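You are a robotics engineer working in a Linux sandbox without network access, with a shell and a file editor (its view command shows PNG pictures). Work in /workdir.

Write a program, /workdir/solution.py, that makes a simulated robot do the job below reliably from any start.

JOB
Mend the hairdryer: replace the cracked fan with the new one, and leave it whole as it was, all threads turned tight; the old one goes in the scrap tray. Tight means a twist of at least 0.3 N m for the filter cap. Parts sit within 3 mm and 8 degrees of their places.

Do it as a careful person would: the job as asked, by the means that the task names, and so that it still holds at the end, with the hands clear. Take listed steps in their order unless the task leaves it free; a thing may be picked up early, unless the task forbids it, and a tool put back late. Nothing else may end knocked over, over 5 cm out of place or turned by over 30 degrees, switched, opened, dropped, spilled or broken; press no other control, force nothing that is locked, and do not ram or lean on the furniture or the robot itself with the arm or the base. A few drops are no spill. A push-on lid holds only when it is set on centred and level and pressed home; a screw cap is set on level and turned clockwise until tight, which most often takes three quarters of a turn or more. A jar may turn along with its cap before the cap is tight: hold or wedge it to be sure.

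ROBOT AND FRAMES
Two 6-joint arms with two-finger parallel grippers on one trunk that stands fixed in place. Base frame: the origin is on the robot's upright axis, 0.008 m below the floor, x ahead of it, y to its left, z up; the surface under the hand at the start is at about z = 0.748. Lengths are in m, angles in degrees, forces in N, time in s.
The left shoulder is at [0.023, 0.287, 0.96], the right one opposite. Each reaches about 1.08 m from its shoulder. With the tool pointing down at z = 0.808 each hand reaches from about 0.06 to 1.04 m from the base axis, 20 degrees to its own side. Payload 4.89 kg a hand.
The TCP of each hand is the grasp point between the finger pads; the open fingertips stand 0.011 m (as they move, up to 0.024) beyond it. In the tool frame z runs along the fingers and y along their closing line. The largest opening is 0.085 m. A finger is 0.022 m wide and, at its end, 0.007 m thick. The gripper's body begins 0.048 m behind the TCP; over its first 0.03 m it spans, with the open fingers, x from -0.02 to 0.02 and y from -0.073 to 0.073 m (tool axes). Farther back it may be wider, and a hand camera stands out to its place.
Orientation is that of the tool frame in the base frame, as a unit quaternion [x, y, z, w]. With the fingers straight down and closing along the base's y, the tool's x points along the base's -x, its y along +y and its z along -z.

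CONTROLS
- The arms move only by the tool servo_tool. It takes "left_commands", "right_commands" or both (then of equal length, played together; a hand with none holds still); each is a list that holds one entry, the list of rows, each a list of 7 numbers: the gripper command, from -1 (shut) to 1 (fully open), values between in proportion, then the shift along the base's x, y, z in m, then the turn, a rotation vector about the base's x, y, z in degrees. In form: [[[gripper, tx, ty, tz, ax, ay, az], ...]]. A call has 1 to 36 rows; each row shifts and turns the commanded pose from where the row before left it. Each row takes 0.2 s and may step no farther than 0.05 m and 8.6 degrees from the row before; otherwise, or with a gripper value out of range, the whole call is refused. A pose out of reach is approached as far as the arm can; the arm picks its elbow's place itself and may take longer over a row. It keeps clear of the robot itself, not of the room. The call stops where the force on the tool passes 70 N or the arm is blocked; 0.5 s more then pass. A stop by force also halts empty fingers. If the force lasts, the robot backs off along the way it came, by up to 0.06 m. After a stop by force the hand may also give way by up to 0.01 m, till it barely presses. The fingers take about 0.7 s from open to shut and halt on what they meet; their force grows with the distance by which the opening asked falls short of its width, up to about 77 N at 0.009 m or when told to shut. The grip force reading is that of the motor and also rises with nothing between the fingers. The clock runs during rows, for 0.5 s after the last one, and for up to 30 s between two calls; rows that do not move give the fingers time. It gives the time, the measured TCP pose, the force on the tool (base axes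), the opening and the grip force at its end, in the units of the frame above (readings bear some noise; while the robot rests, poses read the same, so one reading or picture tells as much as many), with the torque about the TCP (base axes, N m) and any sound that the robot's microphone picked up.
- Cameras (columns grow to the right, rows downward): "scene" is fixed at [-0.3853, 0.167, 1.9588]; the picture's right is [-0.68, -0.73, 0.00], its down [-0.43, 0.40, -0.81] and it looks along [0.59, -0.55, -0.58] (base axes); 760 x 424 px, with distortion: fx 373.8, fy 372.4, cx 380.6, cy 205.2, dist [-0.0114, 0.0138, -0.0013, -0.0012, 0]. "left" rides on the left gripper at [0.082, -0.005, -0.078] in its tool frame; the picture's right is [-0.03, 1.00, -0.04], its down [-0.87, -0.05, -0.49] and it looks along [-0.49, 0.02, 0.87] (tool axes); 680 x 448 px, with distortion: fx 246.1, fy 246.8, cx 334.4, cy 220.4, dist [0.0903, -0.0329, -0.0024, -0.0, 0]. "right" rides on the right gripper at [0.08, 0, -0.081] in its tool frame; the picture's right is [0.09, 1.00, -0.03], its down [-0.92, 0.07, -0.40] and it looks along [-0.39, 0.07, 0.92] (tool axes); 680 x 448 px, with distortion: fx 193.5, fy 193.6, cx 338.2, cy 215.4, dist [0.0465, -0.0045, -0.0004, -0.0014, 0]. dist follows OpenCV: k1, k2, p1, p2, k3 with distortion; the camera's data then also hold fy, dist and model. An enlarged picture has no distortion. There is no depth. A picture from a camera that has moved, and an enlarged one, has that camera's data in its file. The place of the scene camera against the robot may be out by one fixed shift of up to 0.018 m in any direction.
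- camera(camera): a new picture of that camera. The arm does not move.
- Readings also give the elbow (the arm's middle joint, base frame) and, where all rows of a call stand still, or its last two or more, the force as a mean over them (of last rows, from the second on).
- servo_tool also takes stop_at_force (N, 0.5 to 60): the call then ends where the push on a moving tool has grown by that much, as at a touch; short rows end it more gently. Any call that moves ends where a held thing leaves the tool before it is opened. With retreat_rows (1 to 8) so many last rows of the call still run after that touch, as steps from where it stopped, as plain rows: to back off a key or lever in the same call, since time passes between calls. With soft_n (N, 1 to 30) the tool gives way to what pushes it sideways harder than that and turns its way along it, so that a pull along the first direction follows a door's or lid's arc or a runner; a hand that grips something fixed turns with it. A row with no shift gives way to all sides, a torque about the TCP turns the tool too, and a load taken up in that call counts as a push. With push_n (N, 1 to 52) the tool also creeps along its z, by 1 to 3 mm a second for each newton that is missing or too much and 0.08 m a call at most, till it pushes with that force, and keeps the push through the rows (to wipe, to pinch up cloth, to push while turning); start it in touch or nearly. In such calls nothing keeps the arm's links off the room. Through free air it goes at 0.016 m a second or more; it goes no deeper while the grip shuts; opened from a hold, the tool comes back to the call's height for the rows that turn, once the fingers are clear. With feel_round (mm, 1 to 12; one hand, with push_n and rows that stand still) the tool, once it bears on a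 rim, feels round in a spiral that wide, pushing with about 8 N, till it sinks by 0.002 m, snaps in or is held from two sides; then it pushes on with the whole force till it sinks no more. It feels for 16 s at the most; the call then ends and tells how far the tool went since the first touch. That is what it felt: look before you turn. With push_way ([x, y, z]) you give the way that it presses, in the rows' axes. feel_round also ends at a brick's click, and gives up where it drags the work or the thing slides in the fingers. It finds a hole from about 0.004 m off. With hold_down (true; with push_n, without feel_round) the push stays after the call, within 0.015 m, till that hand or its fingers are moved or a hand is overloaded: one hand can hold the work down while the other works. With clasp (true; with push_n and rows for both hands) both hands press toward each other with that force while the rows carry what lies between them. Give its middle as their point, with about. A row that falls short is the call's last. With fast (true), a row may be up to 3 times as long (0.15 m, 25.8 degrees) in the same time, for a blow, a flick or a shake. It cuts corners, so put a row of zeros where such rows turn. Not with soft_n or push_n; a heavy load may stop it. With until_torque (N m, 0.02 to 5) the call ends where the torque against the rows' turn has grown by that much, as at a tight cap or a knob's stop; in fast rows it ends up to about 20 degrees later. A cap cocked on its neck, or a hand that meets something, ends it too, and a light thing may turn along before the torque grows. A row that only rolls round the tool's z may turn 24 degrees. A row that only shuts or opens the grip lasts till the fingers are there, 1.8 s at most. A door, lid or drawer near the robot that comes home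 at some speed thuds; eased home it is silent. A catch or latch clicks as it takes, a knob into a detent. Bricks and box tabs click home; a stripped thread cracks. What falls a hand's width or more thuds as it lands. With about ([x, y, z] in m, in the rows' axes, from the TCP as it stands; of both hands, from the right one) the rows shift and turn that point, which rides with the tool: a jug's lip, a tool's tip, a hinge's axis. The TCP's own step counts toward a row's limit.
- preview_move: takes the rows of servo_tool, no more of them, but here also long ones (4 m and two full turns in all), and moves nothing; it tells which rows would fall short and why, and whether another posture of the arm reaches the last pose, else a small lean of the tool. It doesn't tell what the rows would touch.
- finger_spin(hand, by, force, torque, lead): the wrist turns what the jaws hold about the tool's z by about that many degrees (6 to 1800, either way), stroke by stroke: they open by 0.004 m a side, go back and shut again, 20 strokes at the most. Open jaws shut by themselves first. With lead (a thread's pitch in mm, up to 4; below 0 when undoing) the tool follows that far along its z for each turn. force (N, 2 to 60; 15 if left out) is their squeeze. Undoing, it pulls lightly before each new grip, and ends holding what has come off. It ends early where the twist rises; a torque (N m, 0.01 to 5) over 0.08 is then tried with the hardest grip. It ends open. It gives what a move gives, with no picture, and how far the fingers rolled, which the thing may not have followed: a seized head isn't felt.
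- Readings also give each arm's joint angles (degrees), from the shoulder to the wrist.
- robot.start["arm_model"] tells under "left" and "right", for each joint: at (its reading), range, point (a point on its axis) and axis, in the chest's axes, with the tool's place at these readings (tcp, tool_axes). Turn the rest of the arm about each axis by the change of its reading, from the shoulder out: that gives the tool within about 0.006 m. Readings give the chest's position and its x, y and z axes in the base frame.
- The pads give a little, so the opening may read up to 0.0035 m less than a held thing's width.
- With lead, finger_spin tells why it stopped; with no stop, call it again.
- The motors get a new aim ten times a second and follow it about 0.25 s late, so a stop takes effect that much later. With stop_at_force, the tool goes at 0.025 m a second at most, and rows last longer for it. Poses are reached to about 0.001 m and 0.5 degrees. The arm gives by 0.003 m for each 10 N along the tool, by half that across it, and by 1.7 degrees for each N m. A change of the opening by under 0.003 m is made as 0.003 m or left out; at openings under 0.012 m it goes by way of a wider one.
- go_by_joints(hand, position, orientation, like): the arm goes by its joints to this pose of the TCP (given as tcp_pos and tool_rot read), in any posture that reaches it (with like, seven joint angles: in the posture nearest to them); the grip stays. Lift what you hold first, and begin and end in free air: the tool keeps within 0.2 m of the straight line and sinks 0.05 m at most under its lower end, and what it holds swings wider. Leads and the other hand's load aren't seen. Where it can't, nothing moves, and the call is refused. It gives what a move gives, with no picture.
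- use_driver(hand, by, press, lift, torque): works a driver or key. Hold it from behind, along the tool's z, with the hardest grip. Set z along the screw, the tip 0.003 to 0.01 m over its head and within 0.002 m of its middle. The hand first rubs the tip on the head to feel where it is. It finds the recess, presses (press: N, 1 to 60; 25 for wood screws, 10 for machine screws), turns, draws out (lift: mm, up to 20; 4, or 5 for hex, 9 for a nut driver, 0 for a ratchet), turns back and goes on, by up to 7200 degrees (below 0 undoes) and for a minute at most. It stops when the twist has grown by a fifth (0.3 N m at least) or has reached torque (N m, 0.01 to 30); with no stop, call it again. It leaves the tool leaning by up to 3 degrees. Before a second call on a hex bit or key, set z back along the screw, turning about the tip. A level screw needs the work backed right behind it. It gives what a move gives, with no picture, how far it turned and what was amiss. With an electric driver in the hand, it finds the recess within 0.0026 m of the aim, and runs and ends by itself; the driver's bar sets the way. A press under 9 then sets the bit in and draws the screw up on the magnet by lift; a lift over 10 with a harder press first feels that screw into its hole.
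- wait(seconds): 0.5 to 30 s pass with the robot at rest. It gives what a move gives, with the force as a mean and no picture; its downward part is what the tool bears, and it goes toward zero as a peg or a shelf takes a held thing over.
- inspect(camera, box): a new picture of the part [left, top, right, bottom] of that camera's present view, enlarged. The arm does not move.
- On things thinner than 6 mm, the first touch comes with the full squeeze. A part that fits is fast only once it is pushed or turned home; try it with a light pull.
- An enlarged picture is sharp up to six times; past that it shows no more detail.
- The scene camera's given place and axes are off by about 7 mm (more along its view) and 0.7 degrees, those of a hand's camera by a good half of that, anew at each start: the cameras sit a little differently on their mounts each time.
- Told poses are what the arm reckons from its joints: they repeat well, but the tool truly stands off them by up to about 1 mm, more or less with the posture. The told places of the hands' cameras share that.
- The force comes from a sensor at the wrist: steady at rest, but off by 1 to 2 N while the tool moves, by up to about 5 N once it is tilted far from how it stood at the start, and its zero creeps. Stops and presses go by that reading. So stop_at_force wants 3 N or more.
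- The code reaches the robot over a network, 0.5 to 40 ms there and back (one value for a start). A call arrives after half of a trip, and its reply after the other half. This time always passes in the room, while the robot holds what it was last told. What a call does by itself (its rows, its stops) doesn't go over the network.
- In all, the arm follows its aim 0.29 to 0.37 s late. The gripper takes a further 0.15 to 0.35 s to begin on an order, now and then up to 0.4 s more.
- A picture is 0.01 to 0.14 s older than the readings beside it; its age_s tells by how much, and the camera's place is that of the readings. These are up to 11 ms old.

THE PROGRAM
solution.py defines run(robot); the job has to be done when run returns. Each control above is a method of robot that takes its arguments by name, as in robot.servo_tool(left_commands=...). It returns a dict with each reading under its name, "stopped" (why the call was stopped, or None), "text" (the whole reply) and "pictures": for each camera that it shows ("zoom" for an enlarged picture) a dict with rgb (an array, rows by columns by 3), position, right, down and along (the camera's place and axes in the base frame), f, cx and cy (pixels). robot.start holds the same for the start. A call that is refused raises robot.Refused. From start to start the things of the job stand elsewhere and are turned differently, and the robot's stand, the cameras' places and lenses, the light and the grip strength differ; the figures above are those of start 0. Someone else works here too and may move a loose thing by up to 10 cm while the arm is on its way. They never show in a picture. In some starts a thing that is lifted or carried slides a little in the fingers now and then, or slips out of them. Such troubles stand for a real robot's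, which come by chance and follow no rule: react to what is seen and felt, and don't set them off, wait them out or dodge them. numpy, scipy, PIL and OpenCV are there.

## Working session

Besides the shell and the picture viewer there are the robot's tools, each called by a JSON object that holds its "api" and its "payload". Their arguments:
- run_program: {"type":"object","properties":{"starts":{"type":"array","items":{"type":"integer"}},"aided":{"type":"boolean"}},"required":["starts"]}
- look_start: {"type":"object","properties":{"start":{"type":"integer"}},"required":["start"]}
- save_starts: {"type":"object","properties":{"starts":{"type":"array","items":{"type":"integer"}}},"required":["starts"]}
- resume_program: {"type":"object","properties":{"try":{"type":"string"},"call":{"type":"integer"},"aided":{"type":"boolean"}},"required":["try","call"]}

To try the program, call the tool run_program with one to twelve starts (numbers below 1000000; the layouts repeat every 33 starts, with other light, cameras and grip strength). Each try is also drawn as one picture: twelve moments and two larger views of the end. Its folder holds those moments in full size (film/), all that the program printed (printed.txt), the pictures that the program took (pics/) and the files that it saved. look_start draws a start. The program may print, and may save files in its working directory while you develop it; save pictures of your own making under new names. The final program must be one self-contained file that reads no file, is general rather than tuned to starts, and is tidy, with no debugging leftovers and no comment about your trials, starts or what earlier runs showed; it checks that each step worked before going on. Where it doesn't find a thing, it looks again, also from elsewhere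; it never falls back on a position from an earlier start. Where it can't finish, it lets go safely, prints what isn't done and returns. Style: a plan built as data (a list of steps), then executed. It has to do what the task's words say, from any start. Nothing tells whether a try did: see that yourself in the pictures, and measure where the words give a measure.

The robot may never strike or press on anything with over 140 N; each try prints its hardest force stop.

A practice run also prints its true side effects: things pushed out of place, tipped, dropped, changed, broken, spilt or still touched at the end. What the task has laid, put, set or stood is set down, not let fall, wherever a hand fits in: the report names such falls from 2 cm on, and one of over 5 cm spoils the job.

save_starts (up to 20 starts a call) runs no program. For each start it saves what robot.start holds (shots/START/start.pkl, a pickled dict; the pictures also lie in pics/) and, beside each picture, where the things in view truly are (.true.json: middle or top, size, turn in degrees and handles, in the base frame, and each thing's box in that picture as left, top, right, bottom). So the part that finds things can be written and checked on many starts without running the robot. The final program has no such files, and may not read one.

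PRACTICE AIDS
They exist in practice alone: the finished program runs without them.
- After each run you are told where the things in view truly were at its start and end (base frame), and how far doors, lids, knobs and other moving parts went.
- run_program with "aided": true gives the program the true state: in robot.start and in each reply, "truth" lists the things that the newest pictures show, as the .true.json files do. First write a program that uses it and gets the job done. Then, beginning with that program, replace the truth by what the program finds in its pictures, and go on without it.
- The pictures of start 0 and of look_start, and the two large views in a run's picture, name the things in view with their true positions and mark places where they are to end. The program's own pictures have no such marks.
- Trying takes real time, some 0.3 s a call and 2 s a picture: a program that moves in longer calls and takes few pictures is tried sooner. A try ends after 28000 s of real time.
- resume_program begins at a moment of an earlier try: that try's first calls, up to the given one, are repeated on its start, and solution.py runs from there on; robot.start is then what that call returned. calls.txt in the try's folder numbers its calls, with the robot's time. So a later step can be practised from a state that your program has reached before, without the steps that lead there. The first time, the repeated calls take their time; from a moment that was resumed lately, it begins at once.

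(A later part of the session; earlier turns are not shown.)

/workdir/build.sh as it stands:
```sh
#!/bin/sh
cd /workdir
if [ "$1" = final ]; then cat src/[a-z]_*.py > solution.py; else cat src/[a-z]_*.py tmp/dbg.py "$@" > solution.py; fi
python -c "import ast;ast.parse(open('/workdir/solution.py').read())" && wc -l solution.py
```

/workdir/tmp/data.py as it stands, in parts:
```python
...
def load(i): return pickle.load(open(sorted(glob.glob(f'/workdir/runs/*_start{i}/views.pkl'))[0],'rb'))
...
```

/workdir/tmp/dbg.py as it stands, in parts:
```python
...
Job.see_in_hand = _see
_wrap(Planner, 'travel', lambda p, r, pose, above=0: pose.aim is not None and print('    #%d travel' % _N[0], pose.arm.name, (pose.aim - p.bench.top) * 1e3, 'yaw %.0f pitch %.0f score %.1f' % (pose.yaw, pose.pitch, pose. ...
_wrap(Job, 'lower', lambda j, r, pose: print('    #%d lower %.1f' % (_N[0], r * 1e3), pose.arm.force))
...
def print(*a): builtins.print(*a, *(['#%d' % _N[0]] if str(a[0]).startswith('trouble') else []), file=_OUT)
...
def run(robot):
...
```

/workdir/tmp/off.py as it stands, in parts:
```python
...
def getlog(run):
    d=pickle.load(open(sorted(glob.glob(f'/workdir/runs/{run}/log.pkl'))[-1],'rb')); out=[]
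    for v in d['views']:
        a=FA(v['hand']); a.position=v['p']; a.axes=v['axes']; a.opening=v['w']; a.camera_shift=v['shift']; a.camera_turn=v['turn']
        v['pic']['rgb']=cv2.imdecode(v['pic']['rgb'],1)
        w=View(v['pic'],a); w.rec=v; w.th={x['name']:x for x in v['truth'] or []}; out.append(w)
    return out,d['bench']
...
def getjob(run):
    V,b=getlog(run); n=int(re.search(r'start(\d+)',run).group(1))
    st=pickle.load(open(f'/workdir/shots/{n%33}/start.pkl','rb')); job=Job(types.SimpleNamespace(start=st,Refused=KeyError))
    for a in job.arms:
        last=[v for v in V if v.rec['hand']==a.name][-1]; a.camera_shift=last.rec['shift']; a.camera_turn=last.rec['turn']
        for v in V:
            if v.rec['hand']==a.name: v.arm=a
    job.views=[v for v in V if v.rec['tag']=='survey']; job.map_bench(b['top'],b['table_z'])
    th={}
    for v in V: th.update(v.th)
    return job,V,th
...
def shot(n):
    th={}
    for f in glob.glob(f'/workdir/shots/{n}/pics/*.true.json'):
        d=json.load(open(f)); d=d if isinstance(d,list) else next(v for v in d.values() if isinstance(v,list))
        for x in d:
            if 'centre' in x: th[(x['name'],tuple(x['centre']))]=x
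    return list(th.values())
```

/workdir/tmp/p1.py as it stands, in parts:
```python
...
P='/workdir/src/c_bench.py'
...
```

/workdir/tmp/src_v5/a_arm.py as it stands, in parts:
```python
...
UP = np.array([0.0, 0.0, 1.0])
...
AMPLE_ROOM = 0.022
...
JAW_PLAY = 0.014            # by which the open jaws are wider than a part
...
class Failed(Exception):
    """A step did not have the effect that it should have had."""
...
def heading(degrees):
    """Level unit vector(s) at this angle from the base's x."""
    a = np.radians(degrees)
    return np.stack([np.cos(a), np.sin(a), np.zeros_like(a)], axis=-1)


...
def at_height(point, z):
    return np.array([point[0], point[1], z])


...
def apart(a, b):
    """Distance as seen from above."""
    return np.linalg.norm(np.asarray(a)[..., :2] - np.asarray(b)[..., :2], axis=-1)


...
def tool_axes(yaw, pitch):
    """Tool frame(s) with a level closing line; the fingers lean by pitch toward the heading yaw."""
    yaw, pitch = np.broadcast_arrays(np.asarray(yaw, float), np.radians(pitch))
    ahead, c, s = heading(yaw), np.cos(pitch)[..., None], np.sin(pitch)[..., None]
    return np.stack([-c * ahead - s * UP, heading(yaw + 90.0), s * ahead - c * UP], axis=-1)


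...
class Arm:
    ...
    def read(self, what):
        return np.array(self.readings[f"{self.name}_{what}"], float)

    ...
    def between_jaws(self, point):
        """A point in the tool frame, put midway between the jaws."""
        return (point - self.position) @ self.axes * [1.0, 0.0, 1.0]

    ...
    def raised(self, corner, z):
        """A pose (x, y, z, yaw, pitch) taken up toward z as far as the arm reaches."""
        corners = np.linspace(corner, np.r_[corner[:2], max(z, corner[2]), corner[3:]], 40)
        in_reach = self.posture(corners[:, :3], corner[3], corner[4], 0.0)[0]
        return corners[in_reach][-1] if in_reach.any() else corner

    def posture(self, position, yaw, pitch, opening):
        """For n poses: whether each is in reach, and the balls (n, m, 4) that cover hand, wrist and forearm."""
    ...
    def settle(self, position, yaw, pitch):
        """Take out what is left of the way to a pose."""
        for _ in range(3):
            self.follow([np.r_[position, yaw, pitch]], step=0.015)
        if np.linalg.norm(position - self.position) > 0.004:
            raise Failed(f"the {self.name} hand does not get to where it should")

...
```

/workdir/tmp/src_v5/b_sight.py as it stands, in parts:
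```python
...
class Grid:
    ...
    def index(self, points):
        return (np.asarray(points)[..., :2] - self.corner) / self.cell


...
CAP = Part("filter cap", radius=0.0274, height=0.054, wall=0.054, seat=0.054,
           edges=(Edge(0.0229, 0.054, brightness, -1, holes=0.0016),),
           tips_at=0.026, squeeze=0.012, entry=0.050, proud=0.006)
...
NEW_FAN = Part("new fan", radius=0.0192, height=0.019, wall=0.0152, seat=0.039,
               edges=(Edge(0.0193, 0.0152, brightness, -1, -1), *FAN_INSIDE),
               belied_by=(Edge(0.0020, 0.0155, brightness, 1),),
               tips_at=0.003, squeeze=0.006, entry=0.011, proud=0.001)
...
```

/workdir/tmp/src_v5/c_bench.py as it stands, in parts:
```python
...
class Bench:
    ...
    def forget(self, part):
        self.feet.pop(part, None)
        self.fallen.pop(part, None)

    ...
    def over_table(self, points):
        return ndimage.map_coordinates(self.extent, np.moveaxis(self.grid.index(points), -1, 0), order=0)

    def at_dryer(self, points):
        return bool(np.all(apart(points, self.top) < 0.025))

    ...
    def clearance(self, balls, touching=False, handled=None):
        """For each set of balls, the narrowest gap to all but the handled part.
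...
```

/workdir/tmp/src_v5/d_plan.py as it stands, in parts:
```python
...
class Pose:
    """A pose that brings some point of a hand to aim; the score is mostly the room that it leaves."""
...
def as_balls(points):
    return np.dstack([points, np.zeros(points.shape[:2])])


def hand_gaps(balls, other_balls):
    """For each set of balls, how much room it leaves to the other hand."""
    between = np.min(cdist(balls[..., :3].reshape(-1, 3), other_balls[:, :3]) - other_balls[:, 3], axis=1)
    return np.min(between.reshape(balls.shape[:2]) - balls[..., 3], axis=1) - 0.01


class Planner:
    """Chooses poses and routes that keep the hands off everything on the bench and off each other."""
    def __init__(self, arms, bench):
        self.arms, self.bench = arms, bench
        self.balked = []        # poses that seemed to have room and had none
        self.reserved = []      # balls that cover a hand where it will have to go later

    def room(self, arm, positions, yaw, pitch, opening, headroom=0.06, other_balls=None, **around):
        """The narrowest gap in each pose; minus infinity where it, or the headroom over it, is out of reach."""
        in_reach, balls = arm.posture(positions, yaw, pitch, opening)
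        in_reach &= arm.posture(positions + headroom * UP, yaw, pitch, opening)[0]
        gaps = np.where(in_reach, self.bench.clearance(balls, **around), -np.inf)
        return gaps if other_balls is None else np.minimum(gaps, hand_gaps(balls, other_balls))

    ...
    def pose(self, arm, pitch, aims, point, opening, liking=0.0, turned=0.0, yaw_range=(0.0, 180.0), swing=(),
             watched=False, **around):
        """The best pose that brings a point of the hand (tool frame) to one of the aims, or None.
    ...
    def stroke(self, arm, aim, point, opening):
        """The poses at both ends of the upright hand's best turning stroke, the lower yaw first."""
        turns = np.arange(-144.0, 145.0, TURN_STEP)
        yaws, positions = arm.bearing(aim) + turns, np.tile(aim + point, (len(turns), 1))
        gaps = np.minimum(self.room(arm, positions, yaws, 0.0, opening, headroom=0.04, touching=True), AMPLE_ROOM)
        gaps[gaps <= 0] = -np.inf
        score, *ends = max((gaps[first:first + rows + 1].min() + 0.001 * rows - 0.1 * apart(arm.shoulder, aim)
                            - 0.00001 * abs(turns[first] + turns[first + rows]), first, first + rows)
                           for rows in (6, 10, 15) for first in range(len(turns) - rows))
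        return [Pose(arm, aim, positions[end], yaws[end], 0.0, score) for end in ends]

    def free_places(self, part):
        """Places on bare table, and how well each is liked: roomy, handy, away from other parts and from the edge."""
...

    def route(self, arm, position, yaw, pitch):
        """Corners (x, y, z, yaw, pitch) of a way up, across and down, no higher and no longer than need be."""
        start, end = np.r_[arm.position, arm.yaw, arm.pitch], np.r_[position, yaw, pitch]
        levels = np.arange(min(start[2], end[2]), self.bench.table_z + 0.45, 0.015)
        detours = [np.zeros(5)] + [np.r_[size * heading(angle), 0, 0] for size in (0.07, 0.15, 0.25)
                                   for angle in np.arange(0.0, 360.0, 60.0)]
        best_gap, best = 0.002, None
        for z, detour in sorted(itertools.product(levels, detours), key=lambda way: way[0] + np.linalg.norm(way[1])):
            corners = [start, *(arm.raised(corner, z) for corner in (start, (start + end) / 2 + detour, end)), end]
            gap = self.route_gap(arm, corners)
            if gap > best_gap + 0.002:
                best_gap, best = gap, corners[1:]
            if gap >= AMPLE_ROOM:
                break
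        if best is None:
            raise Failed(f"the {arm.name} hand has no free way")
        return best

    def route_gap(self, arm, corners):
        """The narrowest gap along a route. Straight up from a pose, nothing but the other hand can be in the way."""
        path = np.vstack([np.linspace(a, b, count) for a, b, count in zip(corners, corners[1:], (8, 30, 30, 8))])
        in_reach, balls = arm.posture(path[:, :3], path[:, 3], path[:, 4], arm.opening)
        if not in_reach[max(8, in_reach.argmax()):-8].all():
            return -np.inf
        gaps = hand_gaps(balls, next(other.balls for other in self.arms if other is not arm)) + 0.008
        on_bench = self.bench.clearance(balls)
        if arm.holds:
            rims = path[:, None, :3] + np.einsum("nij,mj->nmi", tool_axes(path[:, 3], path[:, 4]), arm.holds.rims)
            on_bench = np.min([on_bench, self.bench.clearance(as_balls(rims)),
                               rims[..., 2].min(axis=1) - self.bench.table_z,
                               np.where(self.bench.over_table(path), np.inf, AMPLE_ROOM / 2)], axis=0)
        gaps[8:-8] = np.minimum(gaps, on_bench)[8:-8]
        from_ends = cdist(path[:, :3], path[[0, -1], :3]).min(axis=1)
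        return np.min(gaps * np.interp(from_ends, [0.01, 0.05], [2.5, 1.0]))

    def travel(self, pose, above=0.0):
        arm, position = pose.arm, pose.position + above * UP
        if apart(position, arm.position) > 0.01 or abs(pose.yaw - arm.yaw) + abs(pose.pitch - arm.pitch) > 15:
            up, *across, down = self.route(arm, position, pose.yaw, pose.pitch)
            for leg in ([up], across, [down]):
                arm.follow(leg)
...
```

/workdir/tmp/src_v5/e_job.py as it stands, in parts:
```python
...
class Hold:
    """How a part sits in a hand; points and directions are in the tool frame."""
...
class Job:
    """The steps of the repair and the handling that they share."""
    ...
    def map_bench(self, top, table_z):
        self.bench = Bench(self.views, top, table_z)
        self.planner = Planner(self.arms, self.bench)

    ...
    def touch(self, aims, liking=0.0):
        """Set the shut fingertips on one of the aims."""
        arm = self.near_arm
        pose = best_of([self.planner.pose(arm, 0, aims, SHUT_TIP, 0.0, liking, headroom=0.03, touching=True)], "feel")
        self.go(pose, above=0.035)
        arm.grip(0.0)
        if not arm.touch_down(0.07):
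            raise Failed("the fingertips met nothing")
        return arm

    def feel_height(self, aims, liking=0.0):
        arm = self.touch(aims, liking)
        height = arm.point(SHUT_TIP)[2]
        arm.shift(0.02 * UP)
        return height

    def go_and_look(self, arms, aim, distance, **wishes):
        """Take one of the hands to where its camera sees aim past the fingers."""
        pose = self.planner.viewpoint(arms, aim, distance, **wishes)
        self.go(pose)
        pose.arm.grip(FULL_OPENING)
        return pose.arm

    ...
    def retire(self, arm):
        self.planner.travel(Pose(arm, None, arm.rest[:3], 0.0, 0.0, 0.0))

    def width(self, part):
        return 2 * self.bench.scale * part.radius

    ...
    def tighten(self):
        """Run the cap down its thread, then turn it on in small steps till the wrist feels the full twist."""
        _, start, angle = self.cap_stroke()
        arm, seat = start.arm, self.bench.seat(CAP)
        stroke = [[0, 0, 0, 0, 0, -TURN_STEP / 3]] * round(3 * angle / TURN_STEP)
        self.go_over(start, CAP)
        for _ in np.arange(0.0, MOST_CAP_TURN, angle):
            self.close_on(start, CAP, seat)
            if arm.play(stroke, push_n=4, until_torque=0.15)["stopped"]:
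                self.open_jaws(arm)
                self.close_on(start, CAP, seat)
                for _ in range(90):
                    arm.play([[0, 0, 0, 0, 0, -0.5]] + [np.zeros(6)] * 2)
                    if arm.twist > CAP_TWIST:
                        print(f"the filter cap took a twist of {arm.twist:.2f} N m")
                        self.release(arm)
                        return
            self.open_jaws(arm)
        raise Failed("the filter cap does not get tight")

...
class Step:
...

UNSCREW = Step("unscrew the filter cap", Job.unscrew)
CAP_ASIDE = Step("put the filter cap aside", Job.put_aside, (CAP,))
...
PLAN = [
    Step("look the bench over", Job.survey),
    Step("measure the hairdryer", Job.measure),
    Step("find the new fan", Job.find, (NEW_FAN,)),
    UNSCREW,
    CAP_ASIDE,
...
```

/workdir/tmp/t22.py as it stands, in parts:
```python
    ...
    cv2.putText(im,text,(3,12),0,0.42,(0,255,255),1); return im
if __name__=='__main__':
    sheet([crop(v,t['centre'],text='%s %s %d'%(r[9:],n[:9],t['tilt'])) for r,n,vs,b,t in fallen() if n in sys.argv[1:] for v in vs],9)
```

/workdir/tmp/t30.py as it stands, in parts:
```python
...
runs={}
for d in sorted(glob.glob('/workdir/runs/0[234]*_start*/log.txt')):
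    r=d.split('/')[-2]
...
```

View /workdir/tmp/a.png

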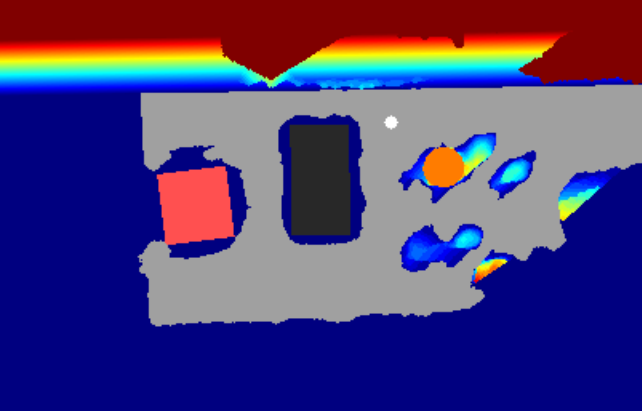

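```bash
cd /workdir && python - <<'E'
p='src/d_plan.py'; s=open(p).read()
old=s[s.index("    def route(self, arm"):]
new='''    def route(self, arm, position, yaw, pitch):
        """Corners (x, y, z, yaw, pitch) of a way up, across and down, no higher and no longer than need be; or None."""
        start, end = np.r_[arm.position, arm.yaw, arm.pitch], np.r_[position, yaw, pitch]
        levels = np.arange(min(start[2], end[2]), self.bench.table_z + 0.45, 0.015)
        detours = [np.zeros(5)] + [np.r_[size * heading(angle), 0, 0] for size in (0.07, 0.15, 0.25)
                                   for angle in np.arange(0.0, 360.0, 60.0)]
        best_gap, best = 0.002, None
        for z, detour in sorted(itertools.product(levels, detours), key=lambda way: way[0] + np.linalg.norm(way[1])):
            corners = [start, *(arm.raised(corner, z) for corner in (start, (start + end) / 2 + detour, end)), end]
            gap = self.route_gap(arm, corners)
            if gap > best_gap + 0.002:
                best_gap, best = gap, corners[1:]
            if gap >= AMPLE_ROOM:
                break
        return best

    def route_gap(self, arm, corners):
        """The narrowest gap along a route. Straight up from a pose, nothing but the other hand can be in the way."""
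        path = np.vstack([np.linspace(a, b, count) for a, b, count in zip(corners, corners[1:], (8, 30, 30, 8))])
        from_ends = cdist(path[:, :3], path[[0, -1], :3]).min(axis=1)
        in_reach, balls = arm.posture(path[:, :3], path[:, 3], path[:, 4], arm.opening)
        if not (in_reach | (from_ends < 0.01))[max(8, in_reach.argmax()):-8].all():
            return -np.inf
        gaps = hand_gaps(balls, next(other.balls for other in self.arms if other is not arm)) + 0.008
        on_bench = self.bench.clearance(balls)
        if arm.holds:
            rims = path[:, None, :3] + np.einsum("nij,mj->nmi", tool_axes(path[:, 3], path[:, 4]), arm.holds.rims)
            on_bench = np.min([on_bench, self.bench.clearance(as_balls(rims)),
                               rims[..., 2].min(axis=1) - self.bench.table_z,
                               np.where(self.bench.over_table(path), np.inf, AMPLE_ROOM / 2)], axis=0)
        gaps[8:-8] = np.minimum(gaps, on_bench)[8:-8]
        return np.min(gaps * np.interp(from_ends, [0.01, 0.05], [2.5, 1.0]))

    def travel(self, pose, above=0.0):
        arm, position = pose.arm, pose.position + above * UP
        if apart(position, arm.position) > 0.01 or abs(pose.yaw - arm.yaw) + abs(pose.pitch - arm.pitch) > 15:
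            corners = self.route(arm, position, pose.yaw, pose.pitch)
            if corners is None:
                self.balked.append(pose)
                raise Failed(f"the {arm.name} hand has no free way")
            for leg in (corners[:1], corners[1:-1], corners[-1:]):
                arm.follow(leg)
        arm.settle(position, pose.yaw, pose.pitch)
'''
s=s.replace(old,new)
s=s.replace("# poses that seemed to have room and had none","# poses that the hand did not get to")
open(p,'w').write(s)
p='src/e_job.py'; s=open(p).read()
assert "headroom=0.03, touching=True" in s
s=s.replace("headroom=0.03, touching=True","headroom=0.04, touching=True")
s=s.replace("Pose(arm, None, arm.rest[:3], 0.0, 0.0, 0.0)","Pose(arm, arm.rest[:3], arm.rest[:3], 0.0, 0.0, 0.0)")
s=s.replace('''UNSCREW = Step(''','''SURVEY = Step("look the bench over", Job.survey)
UNSCREW = Step(''',1)
s=s.replace('''    Step("look the bench over", Job.survey),
    Step("measure the hairdryer", Job.measure),
''','''    SURVEY,
    Step("measure the hairdryer", Job.measure, remedy=(SURVEY,)),
''')
open(p,'w').write(s)
p='tmp/dbg.py'; s=open(p).read()
s=s.replace("pose.aim is not None and print","pose.score != 0.0 and print")
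open(p,'w').write(s)
E
./build.sh
cat > tmp/dry.py <<'E'
"""Whole plan, planning only, on the maps of logged runs."""
from off import *
from multiprocessing import Pool
import io, contextlib, traceback
class DArm(Arm):
    position=property(lambda s:s.q[:3].copy()); yaw=property(lambda s:s.q[3]); pitch=property(lambda s:s.q[4])
    axes=property(lambda s:tool_axes(s.q[3],s.q[4])); opening=property(lambda s:s.w); twist=1.0
    def follow(s,corners,step=0): s.q=np.array(corners[-1],float)
    def grip(s,o): s.w=o
    def play(s,steps,**o):
        t=np.sum(steps,axis=0); s.q=s.q+np.r_[t[:3],t[5],0]; return dict(stopped='until_torque' in o,heard='snap')
    def touch_down(s,depth,force=4.0): s.q[2]-=0.035 if depth>0.05 else 0.015; return True
    def look(s,*a): return None
class DJob(Job):
    def overview(s): return list(s.V)
    def measure(s):
        s.feel_height(s.bench.top); s.feel_height(*s.planner.free_places(CAP))
        for arm in sorted(s.arms,key=lambda a:a is not s.near_arm):
            for t,d in ((-120,.05),(-40,.13),(40,.05),(120,.13)): s.go_and_look([arm],s.b['top'],d,turned=t)
            arm.camera_shift,arm.camera_turn=arm.cal
        s.map_bench(s.b['top'],s.b['table_z'])
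    def locate(s,arm,part,near,within):
        return s.fan if part is NEW_FAN and within>0.1 else near
    def sight_tray(s): s.go_and_look(s.arms,s.bench.tray.top,0.2,aside=0.06)
    def see_in_hand(s,arm): return False
    def close_on(s,pose,part,foot,axis=UP):
        arm=pose.arm; arm.q=np.r_[pose.position,pose.yaw,pose.pitch]; arm.w=s.width(part)
        s.gap('take '+part.name,pose,part)
        arm.holds=Hold(part,arm.between_jaws(foot),pose.pitch,arm.w,s.bench.scale*part.height)
    def gap(s,what,pose,part):
        g=s.planner.room(pose.arm,pose.position,pose.yaw,pose.pitch,s.width(part)+JAW_PLAY,headroom=0,handled=part,touching=s.bench.at_dryer(pose.aim))[0]
        s.gaps.append((g,what))
    def comes_away(s,arm):
        if arm.holds.part is NEW_FAN: return False
        arm.q[2]+=0.007+0.006*(arm.holds.part is CAP); s.bench.forget(arm.holds.part); return True
    def lower(s,pose):
        pose.arm.q=np.r_[pose.position,pose.yaw,pose.pitch]; s.gap('set '+pose.arm.holds.part.name,pose,pose.arm.holds.part); s.sets+=1; return 0.0
_route=Planner.route; RG=[]
def route(p,arm,position,yaw,pitch):
    r=_route(p,arm,position,yaw,pitch)
    if r is not None: RG.append(p.route_gap(arm,[arm.q]+r))
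    return r
Planner.route=route
def one(name):
    try:
        V,b=getlog(name); n=int(name[9:]); st=pickle.load(open(f'/workdir/shots/{n%33}/start.pkl','rb'))
        job=DJob(types.SimpleNamespace(start=st,Refused=KeyboardInterrupt))
        job.V=[v for v in V if v.rec['tag']=='survey'][:12]; job.b=b; job.gaps=[]; job.sets=0; RG.clear()
        job.fan=at_height([x for x in shot(n%33)+[v.th['new fan'] for v in V if 'new fan' in v.th] if x['name']=='new fan'][0]['centre'],b['table_z'])
        for a in job.arms:
            last=[v for v in V if v.rec['hand']==a.name][-1]; a.cal=last.rec['shift'],last.rec['turn']
            a.__class__=DArm; a.q=a.rest.copy(); a.w=0.085
            for v in V:
                if v.rec['hand']==a.name: v.arm=a
        if len(job.V)<12: return None
    except Exception as e: return None
    out=io.StringIO(); g=run.__globals__; J=g['Job']; g['Job']=lambda r:job
    steps={}
    def bind(s):
        if s not in steps: steps[s]=Step(s.what,getattr(DJob,s.action.__name__),s.parts,tuple(bind(r) for r in s.remedy))
        return steps[s]
    keep=list(PLAN); PLAN[:]=[bind(s) for s in keep]
    with contextlib.redirect_stdout(out):
        try: run(None)
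        except Exception: print('trouble: CRASH',traceback.format_exc()[-300:].replace('\n',' '))
    g['Job']=J; PLAN[:]=keep; L=out.getvalue().splitlines()
    tr=[L[i-1]+' / '+l for i,l in enumerate(L) if l.startswith('trouble')]
    return dict(name=name,layout=n%33,ok='mended' in L[-1],tr=tr,gap=min(job.gaps,default=(0,'')),route=min(RG,default=0),sets=job.sets)
if __name__=='__main__':
    names=sys.argv[1:] or [d.split('/')[-2] for d in sorted(glob.glob('/workdir/runs/0[234]*_start*/log.txt')) if 'look the bench' in open(d).read()][::-1]
    seen=set(); names=[n for n in names if not (n[9:] in seen or seen.add(n[9:]))]
    with Pool(2) as P: R=[r for r in P.imap(one,names) if r]
    pickle.dump(R,open('/workdir/tmp/dry.pkl','wb'))
    print(len(R),'maps,',sum(r['ok'] for r in R),'planned to the end')
    for r in sorted(R,key=lambda r:r['layout']):
        if len(R)<6 or r['tr'] or r['gap'][0]<0.006 or r['route']<0.008 or r['sets']>7:
            print('L%2d'%r['layout'],r['name'],r['ok'],'gap %.0f %s, route %.0f, sets %d'%(r['gap'][0]*1e3,r['gap'][1],r['route']*1e3,r['sets']),r['tr'][:2])
E
cd tmp && nproc && time OMP_NUM_THREADS=1 OPENBLAS_NUM_THREADS=1 python dry.py 047_start200 044_start160
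```

```text
1852 solution.py
2
2 maps, 2 planned to the end
L 2 047_start200 True gap 18 set fan guard, route 21, sets 6 []
L28 044_start160 True gap 12 take new fan, route 22, sets 7 []
real	0m22.347s
user	0m41.577s
sys	0m1.443s
```

```bash
cd /workdir/tmp && ls -d ../runs/0[234]*_start*/log.txt | wc -l && time OMP_NUM_THREADS=1 OPENBLAS_NUM_THREADS=1 python dry.py 2>&1 | cut -c1-230 > dry.out; cat dry.out
```

```text
151
Still running in the background as job /tmp/bash_jobs.1000/1ba9ce9022d6 (pid 13094).
```

```bash
cat /workdir/tmp/dry.out
```

```text
107 maps, 107 planned to the end
L10 045_start175 True gap 7 take new fan, route 7, sets 6 []
L10 044_start142 True gap 5 take new fan, route 16, sets 7 []
L10 027_start10 True gap 6 take new fan, route 16, sets 7 []
L20 044_start152 True gap -1 take new fan, route 23, sets 6 []
L21 042_start87 True gap 5 take new fan, route 10, sets 6 []
L25 044_start157 True gap 1 take new fan, route 12, sets 7 []
L25 040_start91 True gap 1 take new fan, route 16, sets 7 []
L25 027_start25 True gap 1 take new fan, route 15, sets 7 []
L26 034_start59 True gap 4 take new fan, route 18, sets 6 []
L28 043_start94 True gap 3 take new fan, route 6, sets 6 []
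L28 027_start28 True gap 3 take new fan, route 19, sets 6 []
```

```bash
cd /workdir && ./build.sh final && awk 'length>120' solution.py | wc -l && rm -rf tmp/src_v6 && cp -r src tmp/src_v6
```

```text
1762 solution.py
0
```

{"api": "run_program", "payload": {"starts": [212,213,214,215,216,217,218,219,220,221,222,223]}}

```text
start 212: the program ran to its end; ended at 1052 s after 687 calls; force stops 0; side effects: none; picture: runs/048_start212/film.png
truly, at the start (base frame, m): new fan middle [0.685, -0.023, 0.743], turned -175.0 degrees; filter cap middle [0.742, 0.107, 0.885], turned -85.0 degrees; scrap tray inside top [0.764, 0.293, 0.737], turned -87.0 degrees; silver shampoo bottle middle [0.664, -0.142, 0.828], turned -67.0 degrees; blue hair spike middle [0.681, -0.216, 0.782], turned -77.0 degrees; green hair spike middle [0.729, -0.187, 0.776], turned -57.0 degrees; orange hair spike middle [0.793, -0.144, 0.77], turned -93.0 degrees; neck duster middle [0.817, -0.007, 0.804], turned 80.0 degrees; cordless hairdryer middle [0.8, 0.112, 0.813], turned -85.0 degrees; display head middle [0.809, -0.422, 0.848], turned -134.0 degrees
truly, at the end (base frame, m): filter cap middle [0.742, 0.107, 0.885], turned -56.0 degrees; cracked fan middle [0.764, 0.283, 0.747], turned -58.0 degrees; scrap tray inside top [0.764, 0.293, 0.737], turned -87.0 degrees
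look the bench over
measure the hairdryer
find the new fan
unscrew the filter cap
put the filter cap aside
put the fan guard aside, with the lint filter on it
see where the scrap tray is
pull the cracked fan off
lay the cracked fan in the scrap tray
see that the cracked fan lies in the tray
put the new fan on the shaft
press the new fan home
put the fan guard and the lint filter back
feel that guard and filter are seated
set the filter cap on its thread
screw the filter cap tight
the filter cap took a twist of 0.68 N m
feel that the filter cap is home
see that the cracked fan lies in the tray
take the hands clear
the hairdryer is mended

start 213: the program ran to its end; ended at 1112 s after 734 calls; force stops 0; side effects: none; picture: runs/048_start213/film.png
truly, at the start (base frame, m): new fan middle [0.904, -0.287, 0.756], turned 133.0 degrees; filter cap middle [0.847, -0.195, 0.9], turned -97.0 degrees; scrap tray inside top [0.875, -0.006, 0.75], turned -92.0 degrees; dry shampoo can middle [0.708, -0.264, 0.841], turned 151.0 degrees; silver shampoo bottle middle [0.725, -0.128, 0.841], turned 175.0 degrees
truly, at the end (base frame, m): new fan middle [0.847, -0.194, 0.897], turned 139.0 degrees; filter cap middle [0.847, -0.194, 0.9], turned 133.0 degrees; cracked fan middle [0.873, -0.007, 0.76], turned -103.0 degrees; scrap tray inside top [0.875, -0.006, 0.75], turned -92.0 degrees; dry shampoo can middle [0.708, -0.264, 0.841], turned 151.0 degrees
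look the bench over
measure the hairdryer
find the new fan
unscrew the filter cap
put the filter cap aside
put the fan guard aside, with the lint filter on it
see where the scrap tray is
pull the cracked fan off
lay the cracked fan in the scrap tray
see that the cracked fan lies in the tray
put the new fan on the shaft
press the new fan home
put the fan guard and the lint filter back
feel that guard and filter are seated
set the filter cap on its thread
screw the filter cap tight
the filter cap took a twist of 0.82 N m
feel that the filter cap is home
see that the cracked fan lies in the tray
take the hands clear
the hairdryer is mended

start 214: the program ran to its end; ended at 1183 s after 800 calls; force stops 0; side effects: none; picture: runs/048_start214/film.png
truly, at the start (base frame, m): new fan middle [0.626, -0.05, 0.74], turned -34.0 degrees; filter cap middle [0.759, -0.034, 0.882], turned -93.0 degrees; scrap tray inside top [0.808, 0.126, 0.735], turned -74.0 degrees; silver shampoo bottle middle [0.675, -0.2, 0.826], turned 17.0 degrees; blue hair spike middle [0.646, -0.312, 0.78], turned -49.0 degrees; cordless hairdryer middle [0.816, -0.037, 0.811], turned -93.0 degrees; green hair spike middle [0.736, -0.328, 0.775], turned -130.0 degrees; scrap tray middle [0.808, 0.126, 0.745], turned -74.0 degrees
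truly, at the end (base frame, m): filter cap middle [0.759, -0.034, 0.882], turned -17.0 degrees; cracked fan middle [0.801, 0.126, 0.744], turned -149.0 degrees; scrap tray inside top [0.808, 0.126, 0.735], turned -74.0 degrees; blue hair spike middle [0.646, -0.312, 0.78], turned -49.0 degrees; display head middle [0.765, -0.512, 0.848], turned -135.0 degrees; silver shampoo bottle middle [0.675, -0.2, 0.826], turned 17.0 degrees
look the bench over
measure the hairdryer
find the new fan
unscrew the filter cap
put the filter cap aside
put the fan guard aside, with the lint filter on it
see where the scrap tray is
pull the cracked fan off
lay the cracked fan in the scrap tray
see that the cracked fan lies in the tray
put the new fan on the shaft
press the new fan home
put the fan guard and the lint filter back
feel that guard and filter are seated
set the filter cap on its thread
screw the filter cap tight
the filter cap took a twist of 0.83 N m
feel that the filter cap is home
see that the cracked fan lies in the tray
take the hands clear
the hairdryer is mended

start 215: the program ran to its end; ended at 1137 s after 709 calls; force stops 0; side effects: none; picture: runs/048_start215/film.png
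truly, at the start (base frame, m): new fan middle [0.85, -0.256, 0.745], turned 161.0 degrees; filter cap middle [0.837, -0.168, 0.891], turned -96.0 degrees; scrap tray inside top [0.856, 0.018, 0.739], turned -82.0 degrees; hair spray can middle [0.713, -0.336, 0.84], turned 83.0 degrees; blue hair spike middle [0.71, -0.432, 0.781], turned -49.0 degrees; display head middle [0.801, -0.663, 0.843], turned -122.0 degrees; hair color box middle [0.705, -0.223, 0.813], turned -12.0 degrees; green hair spike middle [0.829, -0.47, 0.776], turned -51.0 degrees
truly, at the end (base frame, m): filter cap middle [0.837, -0.167, 0.891], turned -108.0 degrees; cracked fan middle [0.857, 0.017, 0.749], turned -109.0 degrees; scrap tray inside top [0.856, 0.018, 0.739], turned -82.0 degrees; hair spray can middle [0.713, -0.336, 0.84], turned 83.0 degrees
look the bench over
measure the hairdryer
find the new fan
unscrew the filter cap
put the filter cap aside
put the fan guard aside, with the lint filter on it
see where the scrap tray is
pull the cracked fan off
lay the cracked fan in the scrap tray
see that the cracked fan lies in the tray
put the new fan on the shaft
press the new fan home
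put the fan guard and the lint filter back
feel that guard and filter are seated
set the filter cap on its thread
screw the filter cap tight
the filter cap took a twist of 0.83 N m
feel that the filter cap is home
see that the cracked fan lies in the tray
take the hands clear
the hairdryer is mended

start 216: the program ran to its end; ended at 1052 s after 694 calls; force stops 0; side effects: none; picture: runs/048_start216/film.png
truly, at the start (base frame, m): new fan middle [0.727, -0.095, 0.753], turned -53.0 degrees; filter cap middle [0.783, 0.078, 0.896], turned -90.0 degrees; scrap tray inside top [0.781, 0.26, 0.748], turned -71.0 degrees; dry shampoo can middle [0.652, 0.057, 0.839], turned -128.0 degrees; scrap tray middle [0.781, 0.26, 0.757], turned -71.0 degrees; cordless hairdryer middle [0.841, 0.078, 0.825], turned -90.0 degrees; blue hair spike middle [0.683, -0.284, 0.788], turned -61.0 degrees; display head middle [0.759, -0.437, 0.849], turned -87.0 degrees; green hair spike middle [0.734, -0.211, 0.783], turned -119.0 degrees
truly, at the end (base frame, m): filter cap middle [0.783, 0.079, 0.896], turned -42.0 degrees; cracked fan middle [0.78, 0.26, 0.757], turned -108.0 degrees; scrap tray inside top [0.781, 0.26, 0.748], turned -71.0 degrees; display head middle [0.759, -0.437, 0.849], turned -87.0 degrees
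look the bench over
measure the hairdryer
find the new fan
unscrew the filter cap
put the filter cap aside
put the fan guard aside, with the lint filter on it
see where the scrap tray is
pull the cracked fan off
lay the cracked fan in the scrap tray
see that the cracked fan lies in the tray
put the new fan on the shaft
press the new fan home
put the fan guard and the lint filter back
feel that guard and filter are seated
set the filter cap on its thread
screw the filter cap tight
the filter cap took a twist of 0.79 N m
feel that the filter cap is home
see that the cracked fan lies in the tray
take the hands clear
the hairdryer is mended

start 217: the program ran to its end; ended at 1152 s after 722 calls; force stops 0; side effects: none; picture: runs/048_start217/film.png
truly, at the start (base frame, m): new fan middle [0.738, -0.153, 0.751], turned -122.0 degrees; filter cap middle [0.83, -0.044, 0.896], turned -94.0 degrees; scrap tray inside top [0.878, 0.121, 0.746], turned -99.0 degrees; hair color box middle [0.694, -0.338, 0.819], turned 172.0 degrees; green hair spike middle [0.753, -0.249, 0.785], turned -84.0 degrees; display head middle [0.802, -0.532, 0.857], turned -98.0 degrees; blue hair spike middle [0.802, -0.361, 0.79], turned -114.0 degrees; cordless hairdryer middle [0.888, -0.048, 0.823], turned -94.0 degrees; scalp massager middle [0.855, -0.176, 0.821], turned -176.0 degrees; scrap tray middle [0.878, 0.121, 0.755], turned -99.0 degrees
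truly, at the end (base frame, m): filter cap middle [0.83, -0.043, 0.896], turned -25.0 degrees; cracked fan middle [0.887, 0.12, 0.755], turned -76.0 degrees; scrap tray inside top [0.878, 0.121, 0.746], turned -99.0 degrees; hair color box middle [0.694, -0.338, 0.819], turned 172.0 degrees
look the bench over
measure the hairdryer
find the new fan
unscrew the filter cap
put the filter cap aside
put the fan guard aside, with the lint filter on it
see where the scrap tray is
pull the cracked fan off
lay the cracked fan in the scrap tray
see that the cracked fan lies in the tray
put the new fan on the shaft
press the new fan home
put the fan guard and the lint filter back
feel that guard and filter are seated
set the filter cap on its thread
screw the filter cap tight
the filter cap took a twist of 0.77 N m
feel that the filter cap is home
see that the cracked fan lies in the tray
take the hands clear
the hairdryer is mended

start 218: the program ran to its end; ended at 1096 s after 683 calls; force stops 0; side effects: none; picture: runs/048_start218/film.png
truly, at the start (base frame, m): new fan middle [0.813, -0.321, 0.757], turned -156.0 degrees; filter cap middle [0.79, -0.156, 0.897], turned -94.0 degrees; scrap tray inside top [0.835, -0.009, 0.752], turned -85.0 degrees; hair spray can middle [0.659, -0.325, 0.853], turned -149.0 degrees; blue hair spike middle [0.652, -0.495, 0.793], turned -74.0 degrees; green hair spike middle [0.725, -0.423, 0.789], turned -79.0 degrees; yellow hair spike middle [0.771, -0.467, 0.795], turned -73.0 degrees; display head middle [0.782, -0.638, 0.855], turned -61.0 degrees; cordless hairdryer middle [0.846, -0.16, 0.827], turned -94.0 degrees; orange hair spike middle [0.856, -0.394, 0.783], turned -45.0 degrees
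truly, at the end (base frame, m): new fan middle [0.789, -0.155, 0.894], turned -145.0 degrees; filter cap middle [0.789, -0.155, 0.897], turned 3.0 degrees; cracked fan middle [0.836, -0.01, 0.761], turned -91.0 degrees; scrap tray inside top [0.835, -0.009, 0.752], turned -85.0 degrees; hair spray can middle [0.659, -0.325, 0.853], turned -149.0 degrees; blue hair spike middle [0.652, -0.495, 0.793], turned -74.0 degrees
look the bench over
measure the hairdryer
find the new fan
unscrew the filter cap
put the filter cap aside
put the fan guard aside, with the lint filter on it
see where the scrap tray is
pull the cracked fan off
lay the cracked fan in the scrap tray
see that the cracked fan lies in the tray
put the new fan on the shaft
press the new fan home
put the fan guard and the lint filter back
feel that guard and filter are seated
set the filter cap on its thread
screw the filter cap tight
the filter cap took a twist of 0.91 N m
feel that the filter cap is home
see that the cracked fan lies in the tray
take the hands clear
the hairdryer is mended

start 219: the program ran to its end; ended at 1237 s after 811 calls; force stops 0; side effects: none; picture: runs/048_start219/film.png
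truly, at the start (base frame, m): new fan middle [0.77, -0.22, 0.744], turned 147.0 degrees; filter cap middle [0.814, -0.002, 0.889], turned -84.0 degrees; scrap tray inside top [0.814, 0.15, 0.738], turned -93.0 degrees; neck duster middle [0.729, -0.397, 0.804], turned 154.0 degrees; blue hair spike middle [0.759, -0.298, 0.784], turned -88.0 degrees; scrap tray middle [0.814, 0.15, 0.748], turned -93.0 degrees
truly, at the end (base frame, m): filter cap middle [0.814, -0.001, 0.889], turned -5.0 degrees; cracked fan middle [0.814, 0.149, 0.748], turned -60.0 degrees; scrap tray inside top [0.814, 0.15, 0.738], turned -93.0 degrees; neck duster middle [0.729, -0.397, 0.804], turned 154.0 degrees
look the bench over
measure the hairdryer
find the new fan
unscrew the filter cap
put the filter cap aside
put the fan guard aside, with the lint filter on it
see where the scrap tray is
pull the cracked fan off
lay the cracked fan in the scrap tray
see that the cracked fan lies in the tray
put the new fan on the shaft
press the new fan home
put the fan guard and the lint filter back
feel that guard and filter are seated
set the filter cap on its thread
screw the filter cap tight
the filter cap took a twist of 0.88 N m
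feel that the filter cap is home
see that the cracked fan lies in the tray
take the hands clear
the hairdryer is mended

start 220: the program ran to its end; ended at 1070 s after 720 calls; force stops 0; side effects: none; picture: runs/048_start220/film.png
truly, at the start (base frame, m): new fan middle [0.653, -0.142, 0.74], turned -180.0 degrees; filter cap middle [0.757, 0.075, 0.885], turned -86.0 degrees; scrap tray inside top [0.774, 0.267, 0.735], turned -103.0 degrees; cordless hairdryer middle [0.816, 0.079, 0.813], turned -86.0 degrees
truly, at the end (base frame, m): filter cap middle [0.758, 0.076, 0.885], turned 31.0 degrees; cracked fan middle [0.773, 0.265, 0.744], turned -24.0 degrees; scrap tray inside top [0.775, 0.267, 0.735], turned -103.0 degrees; display head middle [0.766, -0.421, 0.844], turned -46.0 degrees
look the bench over
measure the hairdryer
find the new fan
unscrew the filter cap
put the filter cap aside
put the fan guard aside, with the lint filter on it
see where the scrap tray is
pull the cracked fan off
lay the cracked fan in the scrap tray
see that the cracked fan lies in the tray
put the new fan on the shaft
press the new fan home
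put the fan guard and the lint filter back
feel that guard and filter are seated
set the filter cap on its thread
screw the filter cap tight
the filter cap took a twist of 0.72 N m
feel that the filter cap is home
see that the cracked fan lies in the tray
take the hands clear
the hairdryer is mended

start 221: the program ran to its end; ended at 1128 s after 773 calls; force stops 0; side effects: none; picture: runs/048_start221/film.png
truly, at the start (base frame, m): new fan middle [0.739, 0.171, 0.758], turned 164.0 degrees; filter cap middle [0.837, 0.172, 0.898], turned -84.0 degrees; scrap tray inside top [0.834, 0.322, 0.752], turned -79.0 degrees
truly, at the end (base frame, m): filter cap middle [0.837, 0.172, 0.898], turned -30.0 degrees; cracked fan middle [0.833, 0.322, 0.761], turned -103.0 degrees; scrap tray inside top [0.834, 0.322, 0.752], turned -79.0 degrees
look the bench over
measure the hairdryer
find the new fan
unscrew the filter cap
put the filter cap aside
put the fan guard aside, with the lint filter on it
see where the scrap tray is
pull the cracked fan off
lay the cracked fan in the scrap tray
see that the cracked fan lies in the tray
put the new fan on the shaft
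press the new fan home
put the fan guard and the lint filter back
feel that guard and filter are seated
set the filter cap on its thread
screw the filter cap tight
the filter cap took a twist of 0.81 N m
feel that the filter cap is home
see that the cracked fan lies in the tray
take the hands clear
the hairdryer is mended

start 222: the program ran to its end; ended at 1161 s after 775 calls; force stops 0; side effects: none; picture: runs/048_start222/film.png
truly, at the start (base frame, m): new fan middle [0.908, -0.183, 0.745], turned 148.0 degrees; filter cap middle [0.81, -0.045, 0.889], turned -93.0 degrees; scrap tray inside top [0.861, 0.13, 0.739], turned -87.0 degrees; dry shampoo can middle [0.69, 0.151, 0.83], turned -9.0 degrees; green hair spike middle [0.741, -0.259, 0.774], turned -123.0 degrees; orange hair spike middle [0.791, -0.271, 0.768], turned -145.0 degrees
truly, at the end (base frame, m): filter cap middle [0.81, -0.044, 0.889], turned -49.0 degrees; cracked fan middle [0.862, 0.13, 0.748], turned -82.0 degrees; scrap tray inside top [0.861, 0.13, 0.739], turned -87.0 degrees
look the bench over
measure the hairdryer
find the new fan
unscrew the filter cap
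put the filter cap aside
put the fan guard aside, with the lint filter on it
see where the scrap tray is
pull the cracked fan off
lay the cracked fan in the scrap tray
see that the cracked fan lies in the tray
put the new fan on the shaft
press the new fan home
put the fan guard and the lint filter back
feel that guard and filter are seated
set the filter cap on its thread
screw the filter cap tight
the filter cap took a twist of 0.80 N m
feel that the filter cap is home
see that the cracked fan lies in the tray
take the hands clear
the hairdryer is mended

start 223: the program ran to its end; ended at 1048 s after 683 calls; force stops 0; side effects: none; picture: runs/048_start223/film.png
truly, at the start (base frame, m): new fan middle [0.962, -0.044, 0.758], turned -123.0 degrees; filter cap middle [0.818, 0.075, 0.907], turned -86.0 degrees; scrap tray inside top [0.823, 0.232, 0.752], turned -83.0 degrees; silver shampoo bottle middle [0.767, -0.071, 0.843], turned 95.0 degrees
truly, at the end (base frame, m): filter cap middle [0.819, 0.076, 0.907], turned -3.0 degrees; cracked fan middle [0.824, 0.232, 0.762], turned -144.0 degrees; scrap tray inside top [0.823, 0.232, 0.752], turned -83.0 degrees
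look the bench over
measure the hairdryer
find the new fan
unscrew the filter cap
put the filter cap aside
put the fan guard aside, with the lint filter on it
see where the scrap tray is
pull the cracked fan off
lay the cracked fan in the scrap tray
see that the cracked fan lies in the tray
put the new fan on the shaft
press the new fan home
put the fan guard and the lint filter back
feel that guard and filter are seated
set the filter cap on its thread
screw the filter cap tight
the filter cap took a twist of 0.85 N m
feel that the filter cap is home
see that the cracked fan lies in the tray
take the hands clear
the hairdryer is mended
```

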